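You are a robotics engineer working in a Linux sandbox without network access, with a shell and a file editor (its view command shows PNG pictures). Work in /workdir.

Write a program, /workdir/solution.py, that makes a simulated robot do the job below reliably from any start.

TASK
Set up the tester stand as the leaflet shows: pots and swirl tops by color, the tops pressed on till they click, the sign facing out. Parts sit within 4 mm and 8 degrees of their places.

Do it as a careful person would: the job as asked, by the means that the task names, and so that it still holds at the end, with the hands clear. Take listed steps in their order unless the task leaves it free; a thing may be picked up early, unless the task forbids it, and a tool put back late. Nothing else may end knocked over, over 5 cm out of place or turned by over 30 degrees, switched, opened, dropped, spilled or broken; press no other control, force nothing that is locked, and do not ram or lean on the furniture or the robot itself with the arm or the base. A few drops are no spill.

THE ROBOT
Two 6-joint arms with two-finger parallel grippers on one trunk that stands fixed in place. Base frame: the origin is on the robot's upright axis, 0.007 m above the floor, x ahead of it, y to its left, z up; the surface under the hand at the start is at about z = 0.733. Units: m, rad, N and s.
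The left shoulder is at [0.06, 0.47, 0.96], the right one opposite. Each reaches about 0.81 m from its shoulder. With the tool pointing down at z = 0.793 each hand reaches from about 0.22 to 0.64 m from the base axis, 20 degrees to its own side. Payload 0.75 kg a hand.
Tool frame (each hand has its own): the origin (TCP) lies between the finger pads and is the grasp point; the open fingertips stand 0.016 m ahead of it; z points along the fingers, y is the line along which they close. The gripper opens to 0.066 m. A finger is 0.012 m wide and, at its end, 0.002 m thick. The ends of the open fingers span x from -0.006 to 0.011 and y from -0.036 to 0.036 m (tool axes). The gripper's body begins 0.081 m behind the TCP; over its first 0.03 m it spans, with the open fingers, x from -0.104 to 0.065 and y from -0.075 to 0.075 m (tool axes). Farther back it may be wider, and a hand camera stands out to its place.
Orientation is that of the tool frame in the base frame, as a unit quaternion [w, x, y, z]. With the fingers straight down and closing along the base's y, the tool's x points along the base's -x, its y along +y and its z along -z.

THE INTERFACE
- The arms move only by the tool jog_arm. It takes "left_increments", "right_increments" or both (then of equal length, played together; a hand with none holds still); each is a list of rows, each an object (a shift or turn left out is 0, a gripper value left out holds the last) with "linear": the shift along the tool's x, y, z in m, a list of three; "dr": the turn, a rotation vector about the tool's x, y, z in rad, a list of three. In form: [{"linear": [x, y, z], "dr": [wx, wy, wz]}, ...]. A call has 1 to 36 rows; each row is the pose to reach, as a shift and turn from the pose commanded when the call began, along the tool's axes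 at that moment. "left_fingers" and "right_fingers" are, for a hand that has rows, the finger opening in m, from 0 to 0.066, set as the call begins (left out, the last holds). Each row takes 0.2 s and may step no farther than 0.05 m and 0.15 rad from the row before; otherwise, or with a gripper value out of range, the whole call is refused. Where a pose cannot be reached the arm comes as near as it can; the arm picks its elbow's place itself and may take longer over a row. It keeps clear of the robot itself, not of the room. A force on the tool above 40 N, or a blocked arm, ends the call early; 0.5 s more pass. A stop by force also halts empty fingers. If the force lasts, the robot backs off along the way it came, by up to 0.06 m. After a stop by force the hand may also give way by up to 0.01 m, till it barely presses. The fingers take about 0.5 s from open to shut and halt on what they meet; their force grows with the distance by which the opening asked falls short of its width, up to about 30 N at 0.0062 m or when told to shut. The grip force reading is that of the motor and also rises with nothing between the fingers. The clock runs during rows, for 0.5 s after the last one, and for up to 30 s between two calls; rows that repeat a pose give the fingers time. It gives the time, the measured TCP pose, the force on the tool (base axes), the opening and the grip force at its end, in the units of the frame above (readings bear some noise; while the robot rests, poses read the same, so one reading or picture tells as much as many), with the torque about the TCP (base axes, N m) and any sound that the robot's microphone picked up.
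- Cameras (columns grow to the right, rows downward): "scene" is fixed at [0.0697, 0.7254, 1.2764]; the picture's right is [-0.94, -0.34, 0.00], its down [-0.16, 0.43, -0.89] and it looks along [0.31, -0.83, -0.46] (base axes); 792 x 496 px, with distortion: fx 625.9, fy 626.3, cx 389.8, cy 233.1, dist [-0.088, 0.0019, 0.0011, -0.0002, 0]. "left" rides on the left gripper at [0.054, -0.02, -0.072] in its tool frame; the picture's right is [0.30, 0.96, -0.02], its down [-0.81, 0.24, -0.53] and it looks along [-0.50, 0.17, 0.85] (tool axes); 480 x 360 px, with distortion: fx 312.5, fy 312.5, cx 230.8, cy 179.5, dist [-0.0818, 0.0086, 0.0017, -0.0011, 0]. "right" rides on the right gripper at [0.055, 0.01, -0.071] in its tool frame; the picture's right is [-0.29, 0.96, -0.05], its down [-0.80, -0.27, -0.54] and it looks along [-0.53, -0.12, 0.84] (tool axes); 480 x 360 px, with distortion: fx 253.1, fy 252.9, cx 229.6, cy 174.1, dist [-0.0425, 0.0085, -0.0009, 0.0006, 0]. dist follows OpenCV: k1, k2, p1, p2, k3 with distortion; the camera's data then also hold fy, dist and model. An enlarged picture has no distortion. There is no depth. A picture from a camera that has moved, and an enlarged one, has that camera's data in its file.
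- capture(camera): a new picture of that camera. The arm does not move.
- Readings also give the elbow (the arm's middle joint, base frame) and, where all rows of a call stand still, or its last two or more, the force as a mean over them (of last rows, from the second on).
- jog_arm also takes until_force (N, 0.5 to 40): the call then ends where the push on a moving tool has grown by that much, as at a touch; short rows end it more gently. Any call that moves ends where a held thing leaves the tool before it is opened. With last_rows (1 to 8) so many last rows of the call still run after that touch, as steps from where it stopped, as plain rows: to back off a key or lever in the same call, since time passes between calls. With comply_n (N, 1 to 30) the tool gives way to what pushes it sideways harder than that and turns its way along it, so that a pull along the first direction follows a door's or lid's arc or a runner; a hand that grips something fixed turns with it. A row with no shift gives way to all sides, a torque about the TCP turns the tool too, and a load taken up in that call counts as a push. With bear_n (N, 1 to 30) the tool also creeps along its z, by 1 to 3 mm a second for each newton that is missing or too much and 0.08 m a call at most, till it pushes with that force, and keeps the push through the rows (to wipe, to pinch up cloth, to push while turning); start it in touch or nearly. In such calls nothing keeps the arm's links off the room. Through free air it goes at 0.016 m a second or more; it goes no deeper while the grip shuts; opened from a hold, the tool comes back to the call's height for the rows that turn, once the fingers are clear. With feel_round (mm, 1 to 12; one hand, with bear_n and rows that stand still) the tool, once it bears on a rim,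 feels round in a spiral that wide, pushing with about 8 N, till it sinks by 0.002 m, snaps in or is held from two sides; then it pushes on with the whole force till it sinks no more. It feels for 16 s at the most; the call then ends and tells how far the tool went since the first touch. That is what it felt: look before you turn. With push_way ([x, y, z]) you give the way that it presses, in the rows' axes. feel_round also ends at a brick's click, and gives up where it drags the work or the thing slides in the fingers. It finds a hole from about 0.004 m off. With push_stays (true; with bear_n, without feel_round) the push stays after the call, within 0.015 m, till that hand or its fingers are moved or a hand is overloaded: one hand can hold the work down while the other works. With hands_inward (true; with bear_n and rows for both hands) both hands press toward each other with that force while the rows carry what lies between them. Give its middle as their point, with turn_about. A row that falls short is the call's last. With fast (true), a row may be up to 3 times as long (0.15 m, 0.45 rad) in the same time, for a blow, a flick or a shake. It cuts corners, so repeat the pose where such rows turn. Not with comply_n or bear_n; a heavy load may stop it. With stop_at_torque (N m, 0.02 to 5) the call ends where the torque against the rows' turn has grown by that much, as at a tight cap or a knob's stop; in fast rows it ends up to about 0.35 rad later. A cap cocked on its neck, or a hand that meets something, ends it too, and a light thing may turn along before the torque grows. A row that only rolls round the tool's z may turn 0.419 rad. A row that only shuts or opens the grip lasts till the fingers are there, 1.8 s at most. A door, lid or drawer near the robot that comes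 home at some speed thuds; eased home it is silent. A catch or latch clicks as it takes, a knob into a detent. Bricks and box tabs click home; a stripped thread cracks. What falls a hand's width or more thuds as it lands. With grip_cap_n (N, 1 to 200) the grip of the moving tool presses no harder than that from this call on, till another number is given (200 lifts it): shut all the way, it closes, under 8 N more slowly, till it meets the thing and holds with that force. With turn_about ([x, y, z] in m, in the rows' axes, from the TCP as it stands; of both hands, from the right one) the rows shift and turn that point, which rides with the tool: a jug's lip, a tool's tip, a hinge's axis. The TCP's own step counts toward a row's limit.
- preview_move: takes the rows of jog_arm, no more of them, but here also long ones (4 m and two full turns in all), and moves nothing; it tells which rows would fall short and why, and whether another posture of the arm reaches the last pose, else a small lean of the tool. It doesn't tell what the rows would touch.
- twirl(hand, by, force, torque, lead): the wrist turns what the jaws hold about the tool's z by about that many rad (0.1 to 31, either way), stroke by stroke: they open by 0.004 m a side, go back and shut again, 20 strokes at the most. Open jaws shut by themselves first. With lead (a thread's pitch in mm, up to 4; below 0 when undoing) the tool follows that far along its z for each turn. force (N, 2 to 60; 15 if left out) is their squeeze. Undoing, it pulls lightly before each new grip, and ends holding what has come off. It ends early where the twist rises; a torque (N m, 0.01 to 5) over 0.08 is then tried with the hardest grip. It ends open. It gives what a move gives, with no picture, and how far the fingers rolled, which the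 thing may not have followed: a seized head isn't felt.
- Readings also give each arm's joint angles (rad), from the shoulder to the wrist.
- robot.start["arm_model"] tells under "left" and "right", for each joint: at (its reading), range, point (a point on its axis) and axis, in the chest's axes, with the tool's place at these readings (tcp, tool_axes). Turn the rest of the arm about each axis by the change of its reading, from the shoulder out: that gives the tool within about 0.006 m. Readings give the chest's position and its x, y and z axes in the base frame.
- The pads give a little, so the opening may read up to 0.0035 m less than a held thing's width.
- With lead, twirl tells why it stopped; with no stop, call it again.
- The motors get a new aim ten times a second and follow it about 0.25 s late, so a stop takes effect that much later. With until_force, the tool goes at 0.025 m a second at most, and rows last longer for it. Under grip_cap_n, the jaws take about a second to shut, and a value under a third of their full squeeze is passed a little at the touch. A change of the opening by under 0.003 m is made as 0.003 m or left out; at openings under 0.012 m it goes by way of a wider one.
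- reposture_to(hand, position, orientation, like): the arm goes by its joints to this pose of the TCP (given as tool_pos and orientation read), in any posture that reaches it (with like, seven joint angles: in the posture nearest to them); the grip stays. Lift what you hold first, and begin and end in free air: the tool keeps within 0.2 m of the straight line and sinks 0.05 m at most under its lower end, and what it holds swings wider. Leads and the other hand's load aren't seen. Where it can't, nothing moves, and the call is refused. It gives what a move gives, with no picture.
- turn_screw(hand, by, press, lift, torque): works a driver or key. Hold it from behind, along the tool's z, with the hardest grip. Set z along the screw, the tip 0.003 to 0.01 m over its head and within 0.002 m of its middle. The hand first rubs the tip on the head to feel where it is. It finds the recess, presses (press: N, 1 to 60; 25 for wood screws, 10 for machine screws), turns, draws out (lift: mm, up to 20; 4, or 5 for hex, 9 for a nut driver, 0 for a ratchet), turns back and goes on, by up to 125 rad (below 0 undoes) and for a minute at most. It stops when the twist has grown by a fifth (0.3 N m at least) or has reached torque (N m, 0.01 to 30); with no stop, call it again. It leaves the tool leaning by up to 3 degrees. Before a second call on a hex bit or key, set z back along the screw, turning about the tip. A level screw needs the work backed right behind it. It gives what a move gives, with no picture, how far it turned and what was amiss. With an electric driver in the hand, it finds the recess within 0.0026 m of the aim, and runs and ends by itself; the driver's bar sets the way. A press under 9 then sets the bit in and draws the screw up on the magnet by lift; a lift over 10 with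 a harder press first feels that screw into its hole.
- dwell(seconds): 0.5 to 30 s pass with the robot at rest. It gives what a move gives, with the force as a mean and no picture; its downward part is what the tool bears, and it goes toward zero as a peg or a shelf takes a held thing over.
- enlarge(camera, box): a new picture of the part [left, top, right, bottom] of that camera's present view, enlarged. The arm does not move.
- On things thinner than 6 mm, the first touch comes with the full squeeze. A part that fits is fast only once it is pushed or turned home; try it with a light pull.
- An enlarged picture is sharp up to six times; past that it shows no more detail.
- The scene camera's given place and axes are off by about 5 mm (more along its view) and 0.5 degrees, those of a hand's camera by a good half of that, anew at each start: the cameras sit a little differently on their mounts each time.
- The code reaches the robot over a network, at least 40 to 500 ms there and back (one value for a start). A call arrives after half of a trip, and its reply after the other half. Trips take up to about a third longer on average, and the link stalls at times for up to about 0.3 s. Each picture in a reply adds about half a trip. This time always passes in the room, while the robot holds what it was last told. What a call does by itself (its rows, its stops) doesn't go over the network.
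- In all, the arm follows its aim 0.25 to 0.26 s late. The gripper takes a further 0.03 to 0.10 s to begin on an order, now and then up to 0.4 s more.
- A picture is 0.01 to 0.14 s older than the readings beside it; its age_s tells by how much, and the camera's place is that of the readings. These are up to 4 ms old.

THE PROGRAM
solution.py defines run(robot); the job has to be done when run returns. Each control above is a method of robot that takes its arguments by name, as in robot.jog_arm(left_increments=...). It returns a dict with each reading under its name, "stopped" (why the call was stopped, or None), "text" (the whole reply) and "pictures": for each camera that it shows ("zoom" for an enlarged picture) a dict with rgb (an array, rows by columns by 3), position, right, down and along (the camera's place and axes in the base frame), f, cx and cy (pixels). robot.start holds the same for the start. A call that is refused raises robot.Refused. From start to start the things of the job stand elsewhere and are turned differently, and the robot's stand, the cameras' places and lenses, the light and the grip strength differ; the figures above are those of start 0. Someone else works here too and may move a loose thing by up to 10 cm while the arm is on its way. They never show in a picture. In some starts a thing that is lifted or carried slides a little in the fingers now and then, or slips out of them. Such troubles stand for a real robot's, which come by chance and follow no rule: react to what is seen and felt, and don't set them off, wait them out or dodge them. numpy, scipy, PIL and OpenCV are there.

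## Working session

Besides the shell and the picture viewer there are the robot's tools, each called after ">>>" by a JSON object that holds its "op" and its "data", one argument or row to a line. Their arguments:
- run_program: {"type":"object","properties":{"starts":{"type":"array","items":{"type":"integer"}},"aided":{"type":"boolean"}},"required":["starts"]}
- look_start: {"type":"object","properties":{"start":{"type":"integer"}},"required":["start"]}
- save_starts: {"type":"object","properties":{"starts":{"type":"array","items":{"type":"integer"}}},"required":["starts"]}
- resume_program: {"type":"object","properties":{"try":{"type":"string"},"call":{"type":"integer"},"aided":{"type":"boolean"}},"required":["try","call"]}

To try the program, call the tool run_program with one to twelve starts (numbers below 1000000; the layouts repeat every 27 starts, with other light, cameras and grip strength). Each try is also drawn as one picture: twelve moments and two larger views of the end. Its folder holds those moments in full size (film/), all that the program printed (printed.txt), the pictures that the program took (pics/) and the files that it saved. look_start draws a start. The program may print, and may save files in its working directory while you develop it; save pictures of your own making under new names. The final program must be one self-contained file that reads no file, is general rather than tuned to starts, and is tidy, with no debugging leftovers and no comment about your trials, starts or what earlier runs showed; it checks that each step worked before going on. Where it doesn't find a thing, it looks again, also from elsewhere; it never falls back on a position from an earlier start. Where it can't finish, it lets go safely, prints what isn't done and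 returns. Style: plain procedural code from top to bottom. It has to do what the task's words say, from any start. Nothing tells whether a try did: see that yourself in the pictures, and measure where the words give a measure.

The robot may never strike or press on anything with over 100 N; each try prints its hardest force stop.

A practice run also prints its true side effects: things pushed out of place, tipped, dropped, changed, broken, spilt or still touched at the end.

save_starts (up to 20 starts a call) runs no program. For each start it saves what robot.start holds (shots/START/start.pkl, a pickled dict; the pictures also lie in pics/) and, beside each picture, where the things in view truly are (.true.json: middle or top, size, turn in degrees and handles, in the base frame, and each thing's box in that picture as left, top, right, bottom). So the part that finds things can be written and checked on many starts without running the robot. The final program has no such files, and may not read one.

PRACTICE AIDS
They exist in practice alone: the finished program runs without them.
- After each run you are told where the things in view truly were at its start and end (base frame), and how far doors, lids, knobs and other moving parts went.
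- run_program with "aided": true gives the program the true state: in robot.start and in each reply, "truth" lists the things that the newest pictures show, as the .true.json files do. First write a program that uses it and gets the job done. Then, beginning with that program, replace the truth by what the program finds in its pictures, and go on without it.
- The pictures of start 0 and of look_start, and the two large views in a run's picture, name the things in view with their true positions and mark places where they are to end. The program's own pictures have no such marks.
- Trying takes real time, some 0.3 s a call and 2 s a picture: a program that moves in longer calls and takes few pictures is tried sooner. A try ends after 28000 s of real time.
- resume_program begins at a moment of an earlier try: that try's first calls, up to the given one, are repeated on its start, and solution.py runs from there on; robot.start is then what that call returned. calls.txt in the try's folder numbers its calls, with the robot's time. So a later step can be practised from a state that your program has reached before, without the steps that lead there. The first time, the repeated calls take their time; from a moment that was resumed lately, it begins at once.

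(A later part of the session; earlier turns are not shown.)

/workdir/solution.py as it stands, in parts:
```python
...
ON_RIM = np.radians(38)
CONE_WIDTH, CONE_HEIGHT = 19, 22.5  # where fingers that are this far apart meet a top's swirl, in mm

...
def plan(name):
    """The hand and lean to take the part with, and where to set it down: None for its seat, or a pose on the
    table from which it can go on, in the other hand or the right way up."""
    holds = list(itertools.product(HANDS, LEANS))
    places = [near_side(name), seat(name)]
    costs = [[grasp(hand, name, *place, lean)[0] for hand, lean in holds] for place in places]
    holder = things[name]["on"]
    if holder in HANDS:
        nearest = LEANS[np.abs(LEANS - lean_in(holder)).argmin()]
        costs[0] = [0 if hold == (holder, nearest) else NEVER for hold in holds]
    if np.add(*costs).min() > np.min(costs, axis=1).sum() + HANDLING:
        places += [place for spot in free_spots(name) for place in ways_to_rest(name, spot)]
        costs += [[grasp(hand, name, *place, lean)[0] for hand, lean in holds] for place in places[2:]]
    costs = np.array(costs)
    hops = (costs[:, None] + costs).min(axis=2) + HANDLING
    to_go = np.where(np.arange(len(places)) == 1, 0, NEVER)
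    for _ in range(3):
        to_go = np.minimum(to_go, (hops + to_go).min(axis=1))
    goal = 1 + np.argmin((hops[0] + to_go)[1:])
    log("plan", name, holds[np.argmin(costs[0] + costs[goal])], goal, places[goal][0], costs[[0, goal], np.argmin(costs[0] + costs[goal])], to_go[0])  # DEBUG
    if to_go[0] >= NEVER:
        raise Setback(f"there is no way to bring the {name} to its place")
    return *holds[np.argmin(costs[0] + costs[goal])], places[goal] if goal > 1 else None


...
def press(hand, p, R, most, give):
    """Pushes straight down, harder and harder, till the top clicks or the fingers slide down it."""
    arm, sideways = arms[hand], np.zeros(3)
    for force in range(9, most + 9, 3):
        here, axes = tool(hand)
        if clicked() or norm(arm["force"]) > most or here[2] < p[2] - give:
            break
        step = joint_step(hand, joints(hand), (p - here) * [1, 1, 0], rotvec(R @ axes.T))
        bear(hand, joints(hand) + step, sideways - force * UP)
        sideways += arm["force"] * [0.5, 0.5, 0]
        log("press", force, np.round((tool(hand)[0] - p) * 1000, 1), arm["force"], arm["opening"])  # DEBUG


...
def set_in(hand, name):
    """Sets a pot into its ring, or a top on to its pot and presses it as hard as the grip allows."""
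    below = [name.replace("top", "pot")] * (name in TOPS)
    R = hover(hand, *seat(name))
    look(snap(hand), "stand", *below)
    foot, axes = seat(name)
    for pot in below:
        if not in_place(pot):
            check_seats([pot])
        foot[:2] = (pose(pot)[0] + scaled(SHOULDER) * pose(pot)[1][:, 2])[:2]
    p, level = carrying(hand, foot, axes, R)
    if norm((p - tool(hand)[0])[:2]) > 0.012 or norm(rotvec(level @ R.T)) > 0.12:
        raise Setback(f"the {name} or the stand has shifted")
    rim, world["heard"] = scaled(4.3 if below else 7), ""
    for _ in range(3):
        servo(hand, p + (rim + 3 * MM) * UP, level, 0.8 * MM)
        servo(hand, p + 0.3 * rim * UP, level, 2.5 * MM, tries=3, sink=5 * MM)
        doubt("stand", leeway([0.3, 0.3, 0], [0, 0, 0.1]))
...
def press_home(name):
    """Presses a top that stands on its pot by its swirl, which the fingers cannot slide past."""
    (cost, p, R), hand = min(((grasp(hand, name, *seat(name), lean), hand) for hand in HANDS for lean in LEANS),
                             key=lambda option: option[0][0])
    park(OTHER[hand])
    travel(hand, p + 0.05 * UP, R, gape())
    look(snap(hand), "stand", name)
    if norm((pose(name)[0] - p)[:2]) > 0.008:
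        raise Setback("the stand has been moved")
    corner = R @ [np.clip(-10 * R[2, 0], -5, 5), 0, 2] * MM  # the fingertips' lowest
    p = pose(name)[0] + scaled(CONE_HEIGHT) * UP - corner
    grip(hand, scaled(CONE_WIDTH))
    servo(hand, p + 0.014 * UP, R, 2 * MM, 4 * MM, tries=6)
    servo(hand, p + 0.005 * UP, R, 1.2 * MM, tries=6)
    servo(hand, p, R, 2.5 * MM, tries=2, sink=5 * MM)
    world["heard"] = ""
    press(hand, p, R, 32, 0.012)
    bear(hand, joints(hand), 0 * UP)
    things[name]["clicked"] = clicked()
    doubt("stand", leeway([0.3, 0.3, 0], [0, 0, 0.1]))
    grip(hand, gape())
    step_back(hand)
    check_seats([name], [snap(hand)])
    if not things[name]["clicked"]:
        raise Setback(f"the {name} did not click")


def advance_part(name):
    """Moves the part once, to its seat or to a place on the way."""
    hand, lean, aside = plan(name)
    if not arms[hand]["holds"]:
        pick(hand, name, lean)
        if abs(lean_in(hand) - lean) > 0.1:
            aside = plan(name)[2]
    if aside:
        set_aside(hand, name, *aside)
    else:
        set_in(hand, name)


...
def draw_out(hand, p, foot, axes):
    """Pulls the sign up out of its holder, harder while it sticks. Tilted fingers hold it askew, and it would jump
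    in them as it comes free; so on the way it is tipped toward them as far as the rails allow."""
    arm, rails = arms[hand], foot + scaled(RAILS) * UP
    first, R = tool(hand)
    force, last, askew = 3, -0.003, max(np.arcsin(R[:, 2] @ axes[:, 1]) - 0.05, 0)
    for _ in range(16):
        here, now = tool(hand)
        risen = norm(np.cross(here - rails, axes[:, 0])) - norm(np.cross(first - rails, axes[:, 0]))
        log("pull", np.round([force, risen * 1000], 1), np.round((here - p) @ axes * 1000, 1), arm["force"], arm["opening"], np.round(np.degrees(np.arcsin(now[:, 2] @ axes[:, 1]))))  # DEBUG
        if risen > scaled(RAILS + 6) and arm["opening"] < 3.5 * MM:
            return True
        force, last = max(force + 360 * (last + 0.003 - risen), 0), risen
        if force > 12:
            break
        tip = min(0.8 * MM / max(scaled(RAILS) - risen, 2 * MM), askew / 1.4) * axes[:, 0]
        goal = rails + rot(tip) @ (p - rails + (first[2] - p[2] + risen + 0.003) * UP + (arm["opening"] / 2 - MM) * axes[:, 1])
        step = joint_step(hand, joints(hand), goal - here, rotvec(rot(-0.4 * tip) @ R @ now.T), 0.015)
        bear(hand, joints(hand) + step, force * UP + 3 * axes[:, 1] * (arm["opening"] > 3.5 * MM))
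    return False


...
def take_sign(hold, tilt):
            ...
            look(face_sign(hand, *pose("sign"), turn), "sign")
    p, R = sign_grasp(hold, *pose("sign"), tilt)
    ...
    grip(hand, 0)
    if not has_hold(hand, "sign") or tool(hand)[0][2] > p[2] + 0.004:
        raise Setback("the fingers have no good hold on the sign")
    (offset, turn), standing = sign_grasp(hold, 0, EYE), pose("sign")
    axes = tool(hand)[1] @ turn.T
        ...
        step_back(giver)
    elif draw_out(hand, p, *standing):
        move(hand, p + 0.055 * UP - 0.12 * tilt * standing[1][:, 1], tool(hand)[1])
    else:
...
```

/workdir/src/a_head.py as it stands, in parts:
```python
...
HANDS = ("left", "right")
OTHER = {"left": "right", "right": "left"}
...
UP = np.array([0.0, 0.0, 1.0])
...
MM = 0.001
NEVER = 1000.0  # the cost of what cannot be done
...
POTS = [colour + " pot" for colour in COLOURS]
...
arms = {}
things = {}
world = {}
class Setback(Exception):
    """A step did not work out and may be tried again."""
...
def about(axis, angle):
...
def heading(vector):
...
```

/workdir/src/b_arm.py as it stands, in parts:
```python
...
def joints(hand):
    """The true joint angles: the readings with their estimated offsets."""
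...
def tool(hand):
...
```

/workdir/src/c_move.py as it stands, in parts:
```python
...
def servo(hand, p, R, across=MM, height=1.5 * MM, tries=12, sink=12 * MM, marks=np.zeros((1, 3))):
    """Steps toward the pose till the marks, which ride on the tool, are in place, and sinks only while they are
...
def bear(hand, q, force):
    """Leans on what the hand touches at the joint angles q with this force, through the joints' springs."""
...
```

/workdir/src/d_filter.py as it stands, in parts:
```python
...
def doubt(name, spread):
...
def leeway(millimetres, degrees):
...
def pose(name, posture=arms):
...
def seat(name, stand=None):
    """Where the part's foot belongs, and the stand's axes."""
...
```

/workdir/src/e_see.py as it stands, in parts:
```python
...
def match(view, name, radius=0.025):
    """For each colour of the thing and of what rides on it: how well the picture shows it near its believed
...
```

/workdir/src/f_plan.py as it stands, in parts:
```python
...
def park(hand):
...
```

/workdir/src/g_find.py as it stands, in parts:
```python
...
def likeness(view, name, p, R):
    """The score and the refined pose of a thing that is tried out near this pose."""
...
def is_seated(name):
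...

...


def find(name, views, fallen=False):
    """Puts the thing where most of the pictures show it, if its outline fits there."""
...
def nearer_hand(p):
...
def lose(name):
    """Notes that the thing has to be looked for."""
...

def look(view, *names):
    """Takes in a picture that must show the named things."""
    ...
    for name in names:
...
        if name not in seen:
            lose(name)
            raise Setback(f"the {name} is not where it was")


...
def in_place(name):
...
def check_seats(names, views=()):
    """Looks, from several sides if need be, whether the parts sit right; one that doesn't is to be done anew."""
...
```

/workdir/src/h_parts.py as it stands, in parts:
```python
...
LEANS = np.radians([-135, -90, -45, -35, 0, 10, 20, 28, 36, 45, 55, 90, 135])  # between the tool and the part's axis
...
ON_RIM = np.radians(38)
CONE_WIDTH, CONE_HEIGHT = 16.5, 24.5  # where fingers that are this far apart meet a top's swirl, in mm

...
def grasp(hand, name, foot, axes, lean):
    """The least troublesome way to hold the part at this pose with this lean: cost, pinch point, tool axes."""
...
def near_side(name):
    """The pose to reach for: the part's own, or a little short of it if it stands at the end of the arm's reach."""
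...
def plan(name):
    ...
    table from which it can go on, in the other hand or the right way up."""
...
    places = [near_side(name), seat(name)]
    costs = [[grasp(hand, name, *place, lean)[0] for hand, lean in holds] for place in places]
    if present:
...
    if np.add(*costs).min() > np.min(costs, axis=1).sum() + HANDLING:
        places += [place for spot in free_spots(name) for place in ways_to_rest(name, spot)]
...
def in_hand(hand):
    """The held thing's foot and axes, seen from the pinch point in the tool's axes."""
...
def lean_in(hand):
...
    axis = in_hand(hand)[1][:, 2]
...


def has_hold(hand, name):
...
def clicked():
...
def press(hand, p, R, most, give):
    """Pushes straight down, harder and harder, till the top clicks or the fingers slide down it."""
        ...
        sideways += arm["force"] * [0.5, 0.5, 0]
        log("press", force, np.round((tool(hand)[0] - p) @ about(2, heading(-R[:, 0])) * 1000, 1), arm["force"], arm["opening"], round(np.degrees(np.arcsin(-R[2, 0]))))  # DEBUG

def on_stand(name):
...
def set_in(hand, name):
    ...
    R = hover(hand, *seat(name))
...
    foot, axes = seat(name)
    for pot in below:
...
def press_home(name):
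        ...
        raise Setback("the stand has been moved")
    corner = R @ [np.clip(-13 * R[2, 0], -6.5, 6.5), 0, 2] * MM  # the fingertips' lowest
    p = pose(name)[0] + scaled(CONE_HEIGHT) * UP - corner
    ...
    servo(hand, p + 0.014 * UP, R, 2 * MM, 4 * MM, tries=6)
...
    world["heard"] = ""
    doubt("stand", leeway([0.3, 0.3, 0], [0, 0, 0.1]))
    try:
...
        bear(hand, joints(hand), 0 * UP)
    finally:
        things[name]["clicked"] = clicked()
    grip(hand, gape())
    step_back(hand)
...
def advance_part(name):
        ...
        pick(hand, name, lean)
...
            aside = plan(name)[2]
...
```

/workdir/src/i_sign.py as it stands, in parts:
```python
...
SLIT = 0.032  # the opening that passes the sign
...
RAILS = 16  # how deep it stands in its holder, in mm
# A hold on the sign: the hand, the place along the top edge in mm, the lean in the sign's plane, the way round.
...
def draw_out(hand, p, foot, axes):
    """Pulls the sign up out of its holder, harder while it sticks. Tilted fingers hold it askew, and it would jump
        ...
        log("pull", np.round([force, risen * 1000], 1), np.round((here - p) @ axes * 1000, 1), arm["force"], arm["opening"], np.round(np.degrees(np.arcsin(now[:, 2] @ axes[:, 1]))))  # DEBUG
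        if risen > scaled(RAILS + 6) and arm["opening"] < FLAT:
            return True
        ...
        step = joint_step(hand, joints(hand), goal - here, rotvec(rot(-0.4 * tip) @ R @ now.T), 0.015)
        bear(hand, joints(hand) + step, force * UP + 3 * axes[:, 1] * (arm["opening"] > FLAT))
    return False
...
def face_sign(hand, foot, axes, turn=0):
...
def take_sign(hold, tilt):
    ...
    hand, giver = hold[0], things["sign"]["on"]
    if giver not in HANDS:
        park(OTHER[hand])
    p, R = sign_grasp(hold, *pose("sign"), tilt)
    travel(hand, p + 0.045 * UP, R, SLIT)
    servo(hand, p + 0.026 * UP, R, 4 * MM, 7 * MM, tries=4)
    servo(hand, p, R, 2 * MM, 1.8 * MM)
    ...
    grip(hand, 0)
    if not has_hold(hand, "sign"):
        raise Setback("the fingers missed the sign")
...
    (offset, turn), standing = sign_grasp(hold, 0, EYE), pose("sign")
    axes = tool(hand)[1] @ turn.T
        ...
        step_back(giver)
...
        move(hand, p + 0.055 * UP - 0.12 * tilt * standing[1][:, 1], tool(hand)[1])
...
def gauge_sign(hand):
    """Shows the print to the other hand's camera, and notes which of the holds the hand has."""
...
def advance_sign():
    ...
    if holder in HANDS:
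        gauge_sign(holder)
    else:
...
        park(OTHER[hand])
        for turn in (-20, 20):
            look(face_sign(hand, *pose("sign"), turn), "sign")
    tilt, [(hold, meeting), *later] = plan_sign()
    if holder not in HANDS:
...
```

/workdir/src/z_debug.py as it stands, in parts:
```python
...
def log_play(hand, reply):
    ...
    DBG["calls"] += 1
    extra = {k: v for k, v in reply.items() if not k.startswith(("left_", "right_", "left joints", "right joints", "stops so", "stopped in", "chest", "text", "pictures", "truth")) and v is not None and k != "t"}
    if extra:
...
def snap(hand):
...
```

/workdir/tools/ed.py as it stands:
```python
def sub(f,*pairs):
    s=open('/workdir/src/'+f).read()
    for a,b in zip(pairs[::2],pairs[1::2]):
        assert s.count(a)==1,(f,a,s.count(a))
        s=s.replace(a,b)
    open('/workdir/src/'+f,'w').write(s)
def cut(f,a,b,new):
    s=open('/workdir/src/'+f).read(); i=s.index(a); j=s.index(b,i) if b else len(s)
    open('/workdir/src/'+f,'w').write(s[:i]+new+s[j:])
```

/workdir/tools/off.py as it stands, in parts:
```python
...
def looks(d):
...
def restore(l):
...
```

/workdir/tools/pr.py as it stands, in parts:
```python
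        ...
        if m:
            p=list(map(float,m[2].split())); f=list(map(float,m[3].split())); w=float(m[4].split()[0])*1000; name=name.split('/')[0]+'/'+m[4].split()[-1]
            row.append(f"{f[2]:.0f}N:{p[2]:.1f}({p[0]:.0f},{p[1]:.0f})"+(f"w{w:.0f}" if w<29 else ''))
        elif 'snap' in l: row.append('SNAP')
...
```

View /workdir/tmp/m.png

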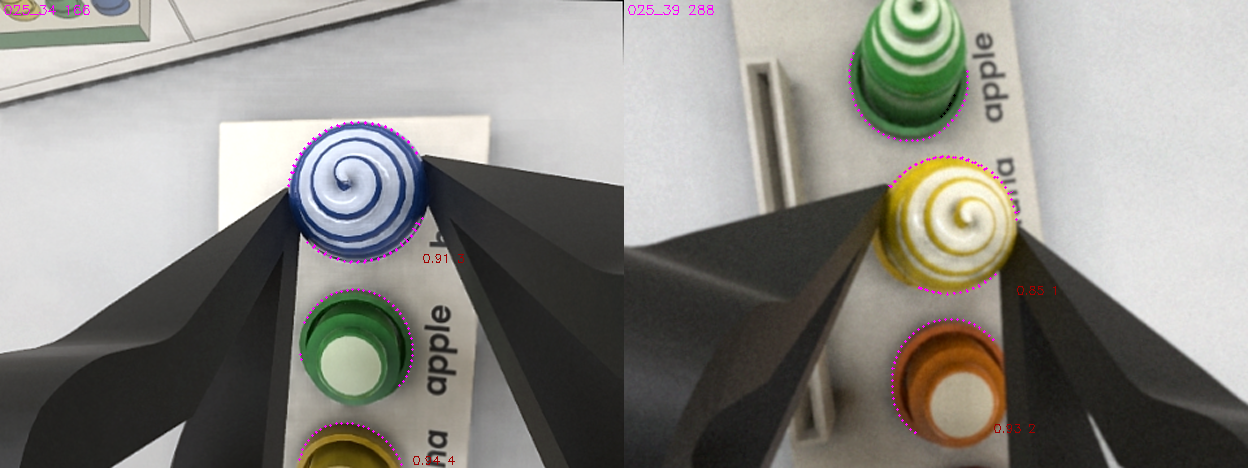

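```bash
cd /workdir
cat > tmp/e1.py <<'E'
exec(open('/workdir/tools/ed.py').read())
# cone press
sub('h_parts.py','CONE_WIDTH, CONE_HEIGHT = 19, 22.5','CONE_WIDTH, CONE_HEIGHT = 16.5, 24.5',
'np.clip(-10 * R[2, 0], -5, 5), 0, 2]','np.clip(-13 * R[2, 0], -6.5, 6.5), 0, 2]',
'''    servo(hand, p + 0.005 * UP, R, 1.2 * MM, tries=6)
    servo(hand, p, R, 2.5 * MM, tries=2, sink=5 * MM)
    world["heard"] = ""
    press(hand, p, R, 32, 0.012)
    bear(hand, joints(hand), 0 * UP)
    things[name]["clicked"] = clicked()
    doubt("stand", leeway([0.3, 0.3, 0], [0, 0, 0.1]))
''','''    servo(hand, p + 0.006 * UP, R, 1.2 * MM, 2 * MM, tries=6)
    servo(hand, p + MM * UP, R, 2.5 * MM, tries=1)
    world["heard"] = ""
    doubt("stand", leeway([0.3, 0.3, 0], [0, 0, 0.1]))
    try:
        press(hand, p, R, 29, 0.007)
        bear(hand, joints(hand), 0 * UP)
    finally:
        things[name]["clicked"] = clicked()
''',
'''np.round((tool(hand)[0] - p) * 1000, 1), arm["force"], arm["opening"])''','''np.round((tool(hand)[0] - p) @ about(2, heading(-R[:, 0])) * 1000, 1), arm["force"], arm["opening"], round(np.degrees(np.arcsin(-R[2, 0]))))''',
# hidden pot
'''    look(snap(hand), "stand", *below)
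''','''    view = snap(hand)
    look(view, "stand", *[pot for pot in below if in_view(view, pot)])
''',
'''        if not in_place(pot):
            check_seats([pot])
''','',
# lean as held
'''    holds = list(itertools.product(HANDS, LEANS))
    places = [near_side(name), seat(name)]
    costs = [[grasp(hand, name, *place, lean)[0] for hand, lean in holds] for place in places]
    holder = things[name]["on"]
    if holder in HANDS:
        nearest = LEANS[np.abs(LEANS - lean_in(holder)).argmin()]
        costs[0] = [0 if hold == (holder, nearest) else NEVER for hold in holds]
''','''    present = [(hand, lean_in(hand)) for hand in HANDS if arms[hand]["holds"] == name]
    holds = present + list(itertools.product(HANDS, LEANS))
    places = [near_side(name), seat(name)]
    costs = [[grasp(hand, name, *place, lean)[0] for hand, lean in holds] for place in places]
    if present:
        costs[0] = [0] + [NEVER] * (len(holds) - 1)
''',
'''    axis = in_hand(hand)[1][:, 2]
    return np.arctan2(-axis[0], -axis[2])
''','''    """The lean with which the part is held; the nearest of the usual ones, if that is close."""
    axis = in_hand(hand)[1][:, 2]
    lean = np.arctan2(-axis[0], -axis[2])
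    return next((usual for usual in LEANS if abs(usual - lean) < 0.06), lean)
''','''        if abs(lean_in(hand) - lean) > 0.1:''','''        if lean_in(hand) != lean:''')
sub('g_find.py','''        if name not in seen:
            lose(name)
            raise Setback(f"the {name} is not where it was")
''','''        if is_seated(name) and not (name in seen and in_place(name)):
            check_seats([name])
            raise Setback(f"the {name} needed a second look")
        if name not in seen:
            lose(name)
            raise Setback(f"the {name} is not where it was")
''','''def look(view, *names):''','''def look(view, *names):''',
'''def find(name, views''','''def in_view(view, name):
    return match(view, name, 0)[2].sum() > 0.0005


def find(name, views''')
sub('i_sign.py','''    if giver not in HANDS:
        park(OTHER[hand])
        for turn in (-20, 20):
            look(face_sign(hand, *pose("sign"), turn), "sign")
''','''    if giver not in HANDS:
        park(OTHER[hand])
''','''        gauge_sign(holder)
''','''        gauge_sign(holder)
    else:
        hand = nearer_hand(pose("sign")[0])
        park(OTHER[hand])
        for turn in (-20, 20):
            look(face_sign(hand, *pose("sign"), turn), "sign")
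''','''    if not has_hold(hand, "sign") or tool(hand)[0][2] > p[2] + 0.004:
        raise Setback("the fingers have no good hold on the sign")
''','''    if not has_hold(hand, "sign"):
        raise Setback("the fingers missed the sign")
    ridden_up = tool(hand)[0][2] > p[2] + 0.004 and arms[hand]["opening"] > FLAT
''','elif draw_out(hand, p, *standing):','elif not ridden_up and draw_out(hand, p, *standing):',
'''RAILS = 16 ''','''FLAT = 3.5 * MM  # the opening below which it lies flat to the pads
RAILS = 16 ''','arm["opening"] < 3.5 * MM','arm["opening"] < FLAT','arm["opening"] > 3.5 * MM','arm["opening"] > FLAT')
sub('z_debug.py','"chest", "text"','"stops so", "stopped in", "chest", "text"')
E
python3 tmp/e1.py
python3 - <<'E'
s=open('/workdir/tools/pr.py').read()
s=s.replace("w=float(m[4])*1000","w=float(m[4].split()[0])*1000; name=name.split('/')[0]+'/'+m[4].split()[-1]").replace("({(p[0]**2+p[1]**2)**.5:.0f})","({p[0]:.0f},{p[1]:.0f})")
open('/workdir/tools/pr.py','w').write(s)
E
cat > tmp/t.py <<'E'
exec(open('/workdir/tools/off.py').read())
# scores of seat guesses: true pot / absent top, in the search views
for d,lo,hi in (('025_start34',180,215),('025_start39',295,325)):
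  L=[l for l in looks('runs/'+d) if lo<=l['call']<=hi]
  V=[restore(l) for l in L]
  for n in ('blue pot','yellow pot','yellow top','red top','green top'):
    restore(L[-1])
    for k in POTS:
        if k not in things: on_stand(k)
    things.pop(n,None)
    print(d,n,[round(float(likeness(v,n,*seat(n))[0]),2) for v in V])
E
python3 tmp/t.py
```

```text
025_start34 blue pot [0.95, 0.95, 0.0, 0.0, 0.0, 0.94, 0.96, 0.95, 0.0, 0.0, 0.94, 0.0, 0.0, 0.95, 0.95, 0.94]
025_start34 yellow pot [0.96, 0.93, 0.0, 0.0, 0.0, 0.95, 0.95, 0.95, 0.0, 0.96, 0.95, 0.0, 0.96, 0.0, 0.96, 0.93]
025_start34 yellow top [0.79, 0.72, 0.0, 0.0, 0.0, 0.8, 0.56, 0.73, 0.0, 0.7, 0.7, 0.0, 0.74, 0.0, 0.79, 0.72]
025_start34 red top [0.0, 0.0, 0.0, 0.0, 0.0, 0.0, 0.66, 0.76, 0.0, 0.0, 0.72, 0.73, 0.71, 0.74, 0.0, 0.0]
025_start34 green top [0.85, 0.82, 0.0, 0.0, 0.0, 0.78, 0.69, 0.74, 0.0, 0.8, 0.75, 0.0, 0.0, 0.68, 0.85, 0.82]
025_start39 blue pot [0.0, 0.0, 0.0, 0.0, 0.0, 0.0, 0.0, 0.0, 0.0, 0.0, 0.0, 0.0, 0.0, 0.0]
025_start39 yellow pot [0.96, 0.96, 0.0, 0.0, 0.0, 0.0, 0.95, 0.97, 0.0, 0.0, 0.0, 0.96, 0.96, 0.97]
025_start39 yellow top [0.76, 0.79, 0.0, 0.0, 0.0, 0.75, 0.71, 0.76, 0.0, 0.0, 0.0, 0.74, 0.72, 0.76]
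025_start39 red top [0.0, 0.75, 0.0, 0.0, 0.0, 0.78, 0.0, 0.7, 0.0, 0.0, 0.0, 0.75, 0.0, 0.76]
025_start39 green top [0.92, 0.93, 0.0, 0.0, 0.0, 0.92, 0.93, 0.93, 0.0, 0.0, 0.0, 0.92, 0.9, 0.92]
```

```bash
cd /workdir && ls src tools && wc -l src/*.py && cat src/a_head.py src/b_arm.py src/c_move.py
```

```text
src:
a_head.py
b_arm.py
c_move.py
d_filter.py
e_see.py
f_plan.py
g_find.py
h_parts.py
i_sign.py
j_stand.py
k_run.py
z_debug.py

tools:
ba.py
build.sh
ed.py
exp6.py
fing.py
kfit.py
kin.py
lk.py
lk2.py
mont.py
off.py
pr.py
rep.sh
res.py
res.sh
sg.py
sv.py
tr.py
vis0.py
   73 src/a_head.py
   77 src/b_arm.py
  133 src/c_move.py
   84 src/d_filter.py
  274 src/e_see.py
  118 src/f_plan.py
  252 src/g_find.py
  282 src/h_parts.py
  197 src/i_sign.py
   56 src/j_stand.py
  102 src/k_run.py
   49 src/z_debug.py
 1697 total
"""Sets up the lip balm tester stand: pots into their rings, tops pressed on, sign into its slot.

The hand cameras find the parts by fitting their outlines. One Kalman filter holds the poses of all
parts together with the table's height, the kit's size and the errors of the arms and cameras.
"""
import itertools

import cv2
import numpy as np
from scipy.spatial.transform import Rotation

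HANDS = ("left", "right")
OTHER = {"left": "right", "right": "left"}
SIDE = {"left": 1, "right": -1}
UP = np.array([0.0, 0.0, 1.0])
EYE = np.eye(3)
MM = 0.001
NEVER = 1000.0  # the cost of what cannot be done

PINCH = np.array([3.5, 0, 14]) * MM  # where the fingertips hold a part, in the tool frame
STIFFNESS = np.array([43, 265, 227, 10.4, 37, 10.4])  # N m / rad, shoulder to wrist
WIDE = 66 * MM
FAR = 0.725  # from a shoulder, over the table: up to here a hand works with ease
LEDGE = np.array([0.21, 0.87])  # x and z within which the arms refuse to go, for the robot's own body is there

COLOURS = ("red", "orange", "yellow", "green", "blue")  # the rings, from the left as seen from the front
HUES = np.radians([1, 25, 48, 125, -134])
HUE_WIDTHS = np.radians([14, 13, 15, 36, 40])
GREEN, DARK = 3, 5
POTS = [colour + " pot" for colour in COLOURS]
TOPS = [colour + " top" for colour in COLOURS]
PARTS = POTS + TOPS + ["sign"]

# The kit in mm at its nominal size. Each thing's origin is the middle of its foot; the stand's front is -y.
PITCH, RING_Y, DECK, SHOULDER = 58, -8, 26, 20.3
SLOT_Y, SLOT_TOP = 43, 44
SIGN_WIDTH, SIGN_HEIGHT = 120, 105
RADIUS = 16.8
TOPPLED = {"pot": np.radians(90), "top": np.radians(123)}  # the tilt of one that lies on its side

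arms = {}
things = {}
world = {}


class Setback(Exception):
    """A step did not work out and may be tried again."""


def rot(vector):
    return Rotation.from_rotvec(vector).as_matrix()


def rotvec(matrix):
    return Rotation.from_matrix(matrix).as_rotvec()


def about(axis, angle):
    return rot(np.multiply.outer(angle, EYE[axis]))


def norm(vector):
    return np.linalg.norm(vector, axis=-1)


def heading(vector):
    return np.arctan2(vector[1], vector[0])


def kind(name):
    return name.split()[-1]


# ---------------------------------------------------------------- arm model

def forward(hand, q):
    """Pinch point, tool axes, joint points and joint axes at the joint angles q."""
    upper, fore, tool = arms[hand]["lengths"]
    point, R, points, axes = arms[hand]["shoulder"], EYE, [], []
    turns = rot(q[:, None] * EYE[[2, 1, 1, 2, 1, 2]])
    for axis, turn, length in zip((2, 1, 1, 2, 1, 2), turns, (0, upper, fore, 0, tool, 0)):
        points.append(point)
        axes.append(R[:, axis])
        R = R @ turn
        point = point + length * R[:, 2]
    return point + R @ PINCH, R, np.array(points), np.array(axes)


def jacobian(hand, q, offset=(0, 0, 0)):
    p, R, points, axes = forward(hand, q)
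    return np.vstack([np.cross(axes, p + R @ offset - points).T, axes.T])


def inverse(hand, p, R):
    """Joint angles for one pose or many; beyond reach the elbow comes out nearly straight."""
    upper, fore, tool = arms[hand]["lengths"]
    wrist = p - R @ (PINCH + tool * UP) - arms[hand]["shoulder"]
    waist = np.arctan2(wrist[..., 1], wrist[..., 0])
    elbow = np.arccos(np.clip((norm(wrist) ** 2 - upper ** 2 - fore ** 2) / (2 * upper * fore), -1, 0.99))
    shoulder = (np.arctan2(norm(wrist[..., :2]), wrist[..., 2])
                - np.arctan2(fore * np.sin(elbow), upper + fore * np.cos(elbow)))
    W = np.swapaxes(about(2, waist) @ about(1, shoulder + elbow), -1, -2) @ R
    roll = (np.arctan2(W[..., 1, 2], W[..., 0, 2]) + np.pi / 2) % np.pi - np.pi / 2
    W = about(2, -roll) @ W
    pitch = np.arctan2(W[..., 0, 2], W[..., 2, 2])
    spin = np.arctan2(W[..., 1, 0], W[..., 1, 1])
    return np.stack([waist, shoulder, elbow, roll, pitch, spin], -1)


def joint_step(hand, q, shift, turn, damping=0.03, offset=(0, 0, 0)):
    """The joint change that makes the shift, and as much of the turn as comes cheaply."""
    weights = np.array([1, 1, 1, 0.04, 0.04, 0.04])
    J = jacobian(hand, q, offset) * weights[:, None]
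    return np.linalg.solve(J.T @ J + damping ** 2 * np.eye(6), J.T @ (np.r_[shift, turn] * weights))


def set_up_arm(start, hand):
    model = {key: np.array(value) for key, value in start["arm_model"][hand].items()}
    real = norm(model["axis"]) > 0.5
    points, tcp = model["point"][real] + start["chest position"], model["tcp"] + start["chest position"]
    w, x, y, z = start[hand + "_orientation"]
    read = Rotation.from_quat([x, y, z, w]).as_matrix()
    R = rot(rotvec(min(model["tool_axes"], model["tool_axes"].T, key=lambda axes: np.abs(axes - read).sum())))
    arm = arms[hand] = {"shoulder": points[1], "lengths": norm(np.diff([*points[[1, 2, 4]], tcp], axis=0))}
    q = inverse(hand, tcp + R @ PINCH, R)
    arm["signs"] = np.sign(np.sum(forward(hand, q)[3] * model["axis"][real], axis=1))
    arm["zero"] = q - arm["signs"] * model["at"][real]
    arm["limits"] = np.sort(arm["zero"] + arm["signs"] * model["range"][real].T, axis=0)
    arm.update(command=q, in_step=False, holds=None)
    read_arm(start, hand)


def read_arm(reply, hand):
    arm = arms[hand]
    q = arm["zero"] + arm["signs"] * np.delete(reply[hand + "_joint angles"], 2)
    p, R, _, _ = forward(hand, q)
    arm["reading"] = q + joint_step(hand, q, reply[hand + "_tool_pos"] + R @ PINCH - p, np.zeros(3), 0.1)
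    arm["opening"] = reply[hand + "_opening"]
    arm["force"] = np.array(reply[hand + "_wrist_force"])


def joints(hand):
    """The true joint angles: the readings with their estimated offsets."""
    return arms[hand]["reading"] + value(hand + " joints")


def tool(hand):
    return forward(hand, joints(hand))[:2]


# ---------------------------------------------------------------- motion

def play(hand, path, fingers=None):
    """Commands a list of true joint angles, one a row."""
    arm = arms[hand]
    low, high = arm["limits"] + [[0.002, 0.002, 0.25, 0.002, 0.002, 0.002], [-0.002] * 6]
    for first in range(0, len(path), 36):
        rows = np.clip(path[first:first + 36] - value(hand + " joints"), low, high)
        p0, R0, _, _ = forward(hand, arm["command"])
        order = {hand + "_increments": [
            {"linear": (R0.T @ (p - R @ PINCH - p0) + PINCH).tolist(), "dr": rotvec(R0.T @ R).tolist()}
            for p, R, _, _ in (forward(hand, q) for q in rows)]}
        if fingers is not None:
            order[hand + "_fingers"] = float(fingers)
        reply = world["robot"].jog_arm(**order)
        for each in HANDS:
            read_arm(reply, each)
        arm["command"] = rows[-1]
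        world["heard"] += str(reply.get("heard") or "")
        log_play(hand, reply)  # DEBUG
        if reply["stopped"] or "out of reach" in reply["text"]:
            arm.update(command=arm["reading"], in_step=False)
            raise Setback(f"the {hand} arm was stopped: {reply['stopped'] or 'out of reach'}")


def fall_in_step(hand):
    """Rows count from the last command, which a stop shifts; this sets it anew. The hand must be in free air."""
    arm = arms[hand]
    q = np.clip(arm["reading"], *(arm["limits"] + [[0.02], [-0.02]]))
    p, R, _, _ = forward(hand, q)
    reply = world["robot"].reposture_to(
        hand=hand, position=(p - R @ PINCH).tolist(), orientation=np.roll(Rotation.from_matrix(R).as_quat(), 1).tolist(),
        like=np.insert((q - arm["zero"]) * arm["signs"], 2, 0).tolist())
    read_arm(reply, hand)
    arm.update(command=q, in_step=True)
    log_play(hand, reply)  # DEBUG


def commanded(hand):
    return arms[hand]["command"] + value(hand + " joints")


def usual_lag(hand, q):
    """How far the command must lead each joint against friction, as its angle falls (row 0) and grows (row 1)."""
    reach = norm((forward(hand, q)[2][4] - arms[hand]["shoulder"])[:2])
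    return np.array([[-4, -70 * reach, -14, -3, -7, -5], [4, -15 * reach, -1, 3, 2, 5]]) / 1000


def lead(lag, way):
    return lag.mean(axis=0) + np.clip(way, -1, 1) * (lag[1] - lag[0]) / 2


def line(hand, q0, q1, step):
    """Joint angles from q0 to q1 with the pinch point on a straight line."""
    p0, p1 = forward(hand, q0)[0], forward(hand, q1)[0]
    fine = []
    for share in np.linspace(0, 1, 3 + int(np.abs(q1 - q0).max() / 0.08)):
        q = q0 + share * (q1 - q0)
        R = forward(hand, q)[1]
        for _ in range(2):
            p, now, _, _ = forward(hand, q)
            q = q + joint_step(hand, q, p0 + share * (p1 - p0) - p, rotvec(R @ now.T))
        fine.append(q)
    places, axes = zip(*(forward(hand, q)[:2] for q in fine))
    turns = [norm(rotvec(a.T @ b)) for a, b in zip(axes, axes[1:])]
    rows = np.r_[0, np.cumsum(np.max([norm(np.diff(places, axis=0)) / step, np.array(turns) / 0.1,
                                      np.abs(np.diff(fine, axis=0)).max(axis=1) / 0.16], axis=0))]
    marks = np.linspace(0, rows[-1], int(rows[-1] + 1.99))[1:]
    return list(np.array([np.interp(marks, rows, column) for column in np.array(fine).T]).T)


def route(hand, poses, step):
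    path = [joints(hand)]
    for p, R in poses:
        path += line(hand, path[-1], inverse(hand, p, R), step)
    return path


def steps(hand, path, size):
    """The path from the last command on, with rows put in so that none turns the tool or a joint too far."""
    rows = [commanded(hand)]
    for q in path:
        (p0, R0, _, _), (p1, R1, _, _) = forward(hand, rows[-1]), forward(hand, q)
        length = max(norm(rotvec(R0.T @ R1)), np.abs(q - rows[-1]).max() * 0.7, norm(p1 - p0) * 3)
        rows += list(np.linspace(rows[-1], q, int(length / size) + 2)[1:])
    return rows[1:]


def follow(hand, path, fingers=None):
    path = [q + lead(usual_lag(hand, q), (q - last) / 0.003) for last, q in zip(path, path[1:] or path)]
    play(hand, steps(hand, path + path[-1:] * 2, 0.135), fingers)
    arms[hand]["lag"] = usual_lag(hand, joints(hand))


def move(hand, p, R, step=0.012):
    follow(hand, route(hand, [(p, R)], step))


def rise(hand, height):
    p, R = tool(hand)
    move(hand, p + height * UP, R)


def servo(hand, p, R, across=MM, height=1.5 * MM, tries=12, sink=12 * MM, marks=np.zeros((1, 3))):
    """Steps toward the pose till the marks, which ride on the tool, are in place, and sinks only while they are
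    roughly in line. What a step falls short by is learnt for the next."""
    lag = arms[hand]["lag"]
    for count in range(tries + 1):
        q, (here, axes) = joints(hand), tool(hand)
        errors = p - here + marks @ (R - axes).T
        error, aside = errors.mean(axis=0), norm(errors[:, :2]).max()
        there = aside < across and abs(error[2]) < height
        if there or count == tries or norm(arms[hand]["force"]) > 22:
            log(f"servo {'ok' if there else 'FAILED'} {count} {np.round(error * 1000, 1)} turn {np.round(np.degrees(rotvec(R @ axes.T)), 1)} F {arms[hand]['force']}")  # DEBUG
            return there
        error[2] = max(error[2], -sink, min(0, error[2] + 2 * (aside - across - MM)))
        step = joint_step(hand, q, error, rotvec(R @ axes.T), 0.02, marks.mean(axis=0))
        way = np.clip(step / 0.002, -1, 1)
        play(hand, steps(hand, [q + step + lead(lag, way)], 0.025))
        lag += np.clip(step - (joints(hand) - q), -0.012, 0.012) * (0.35 + 0.2 * np.array([-way, way]))


def bear(hand, q, force):
    """Leans on what the hand touches at the joint angles q with this force, through the joints' springs."""
    torque = jacobian(hand, q)[:3].T @ force
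    play(hand, steps(hand, [q + torque / STIFFNESS + lead(usual_lag(hand, q), torque)], 0.02))


def grip(hand, opening):
    q = joints(hand)
    play(hand, steps(hand, [q + lead(usual_lag(hand, q), 0)] * 4, 0.05), opening)
```

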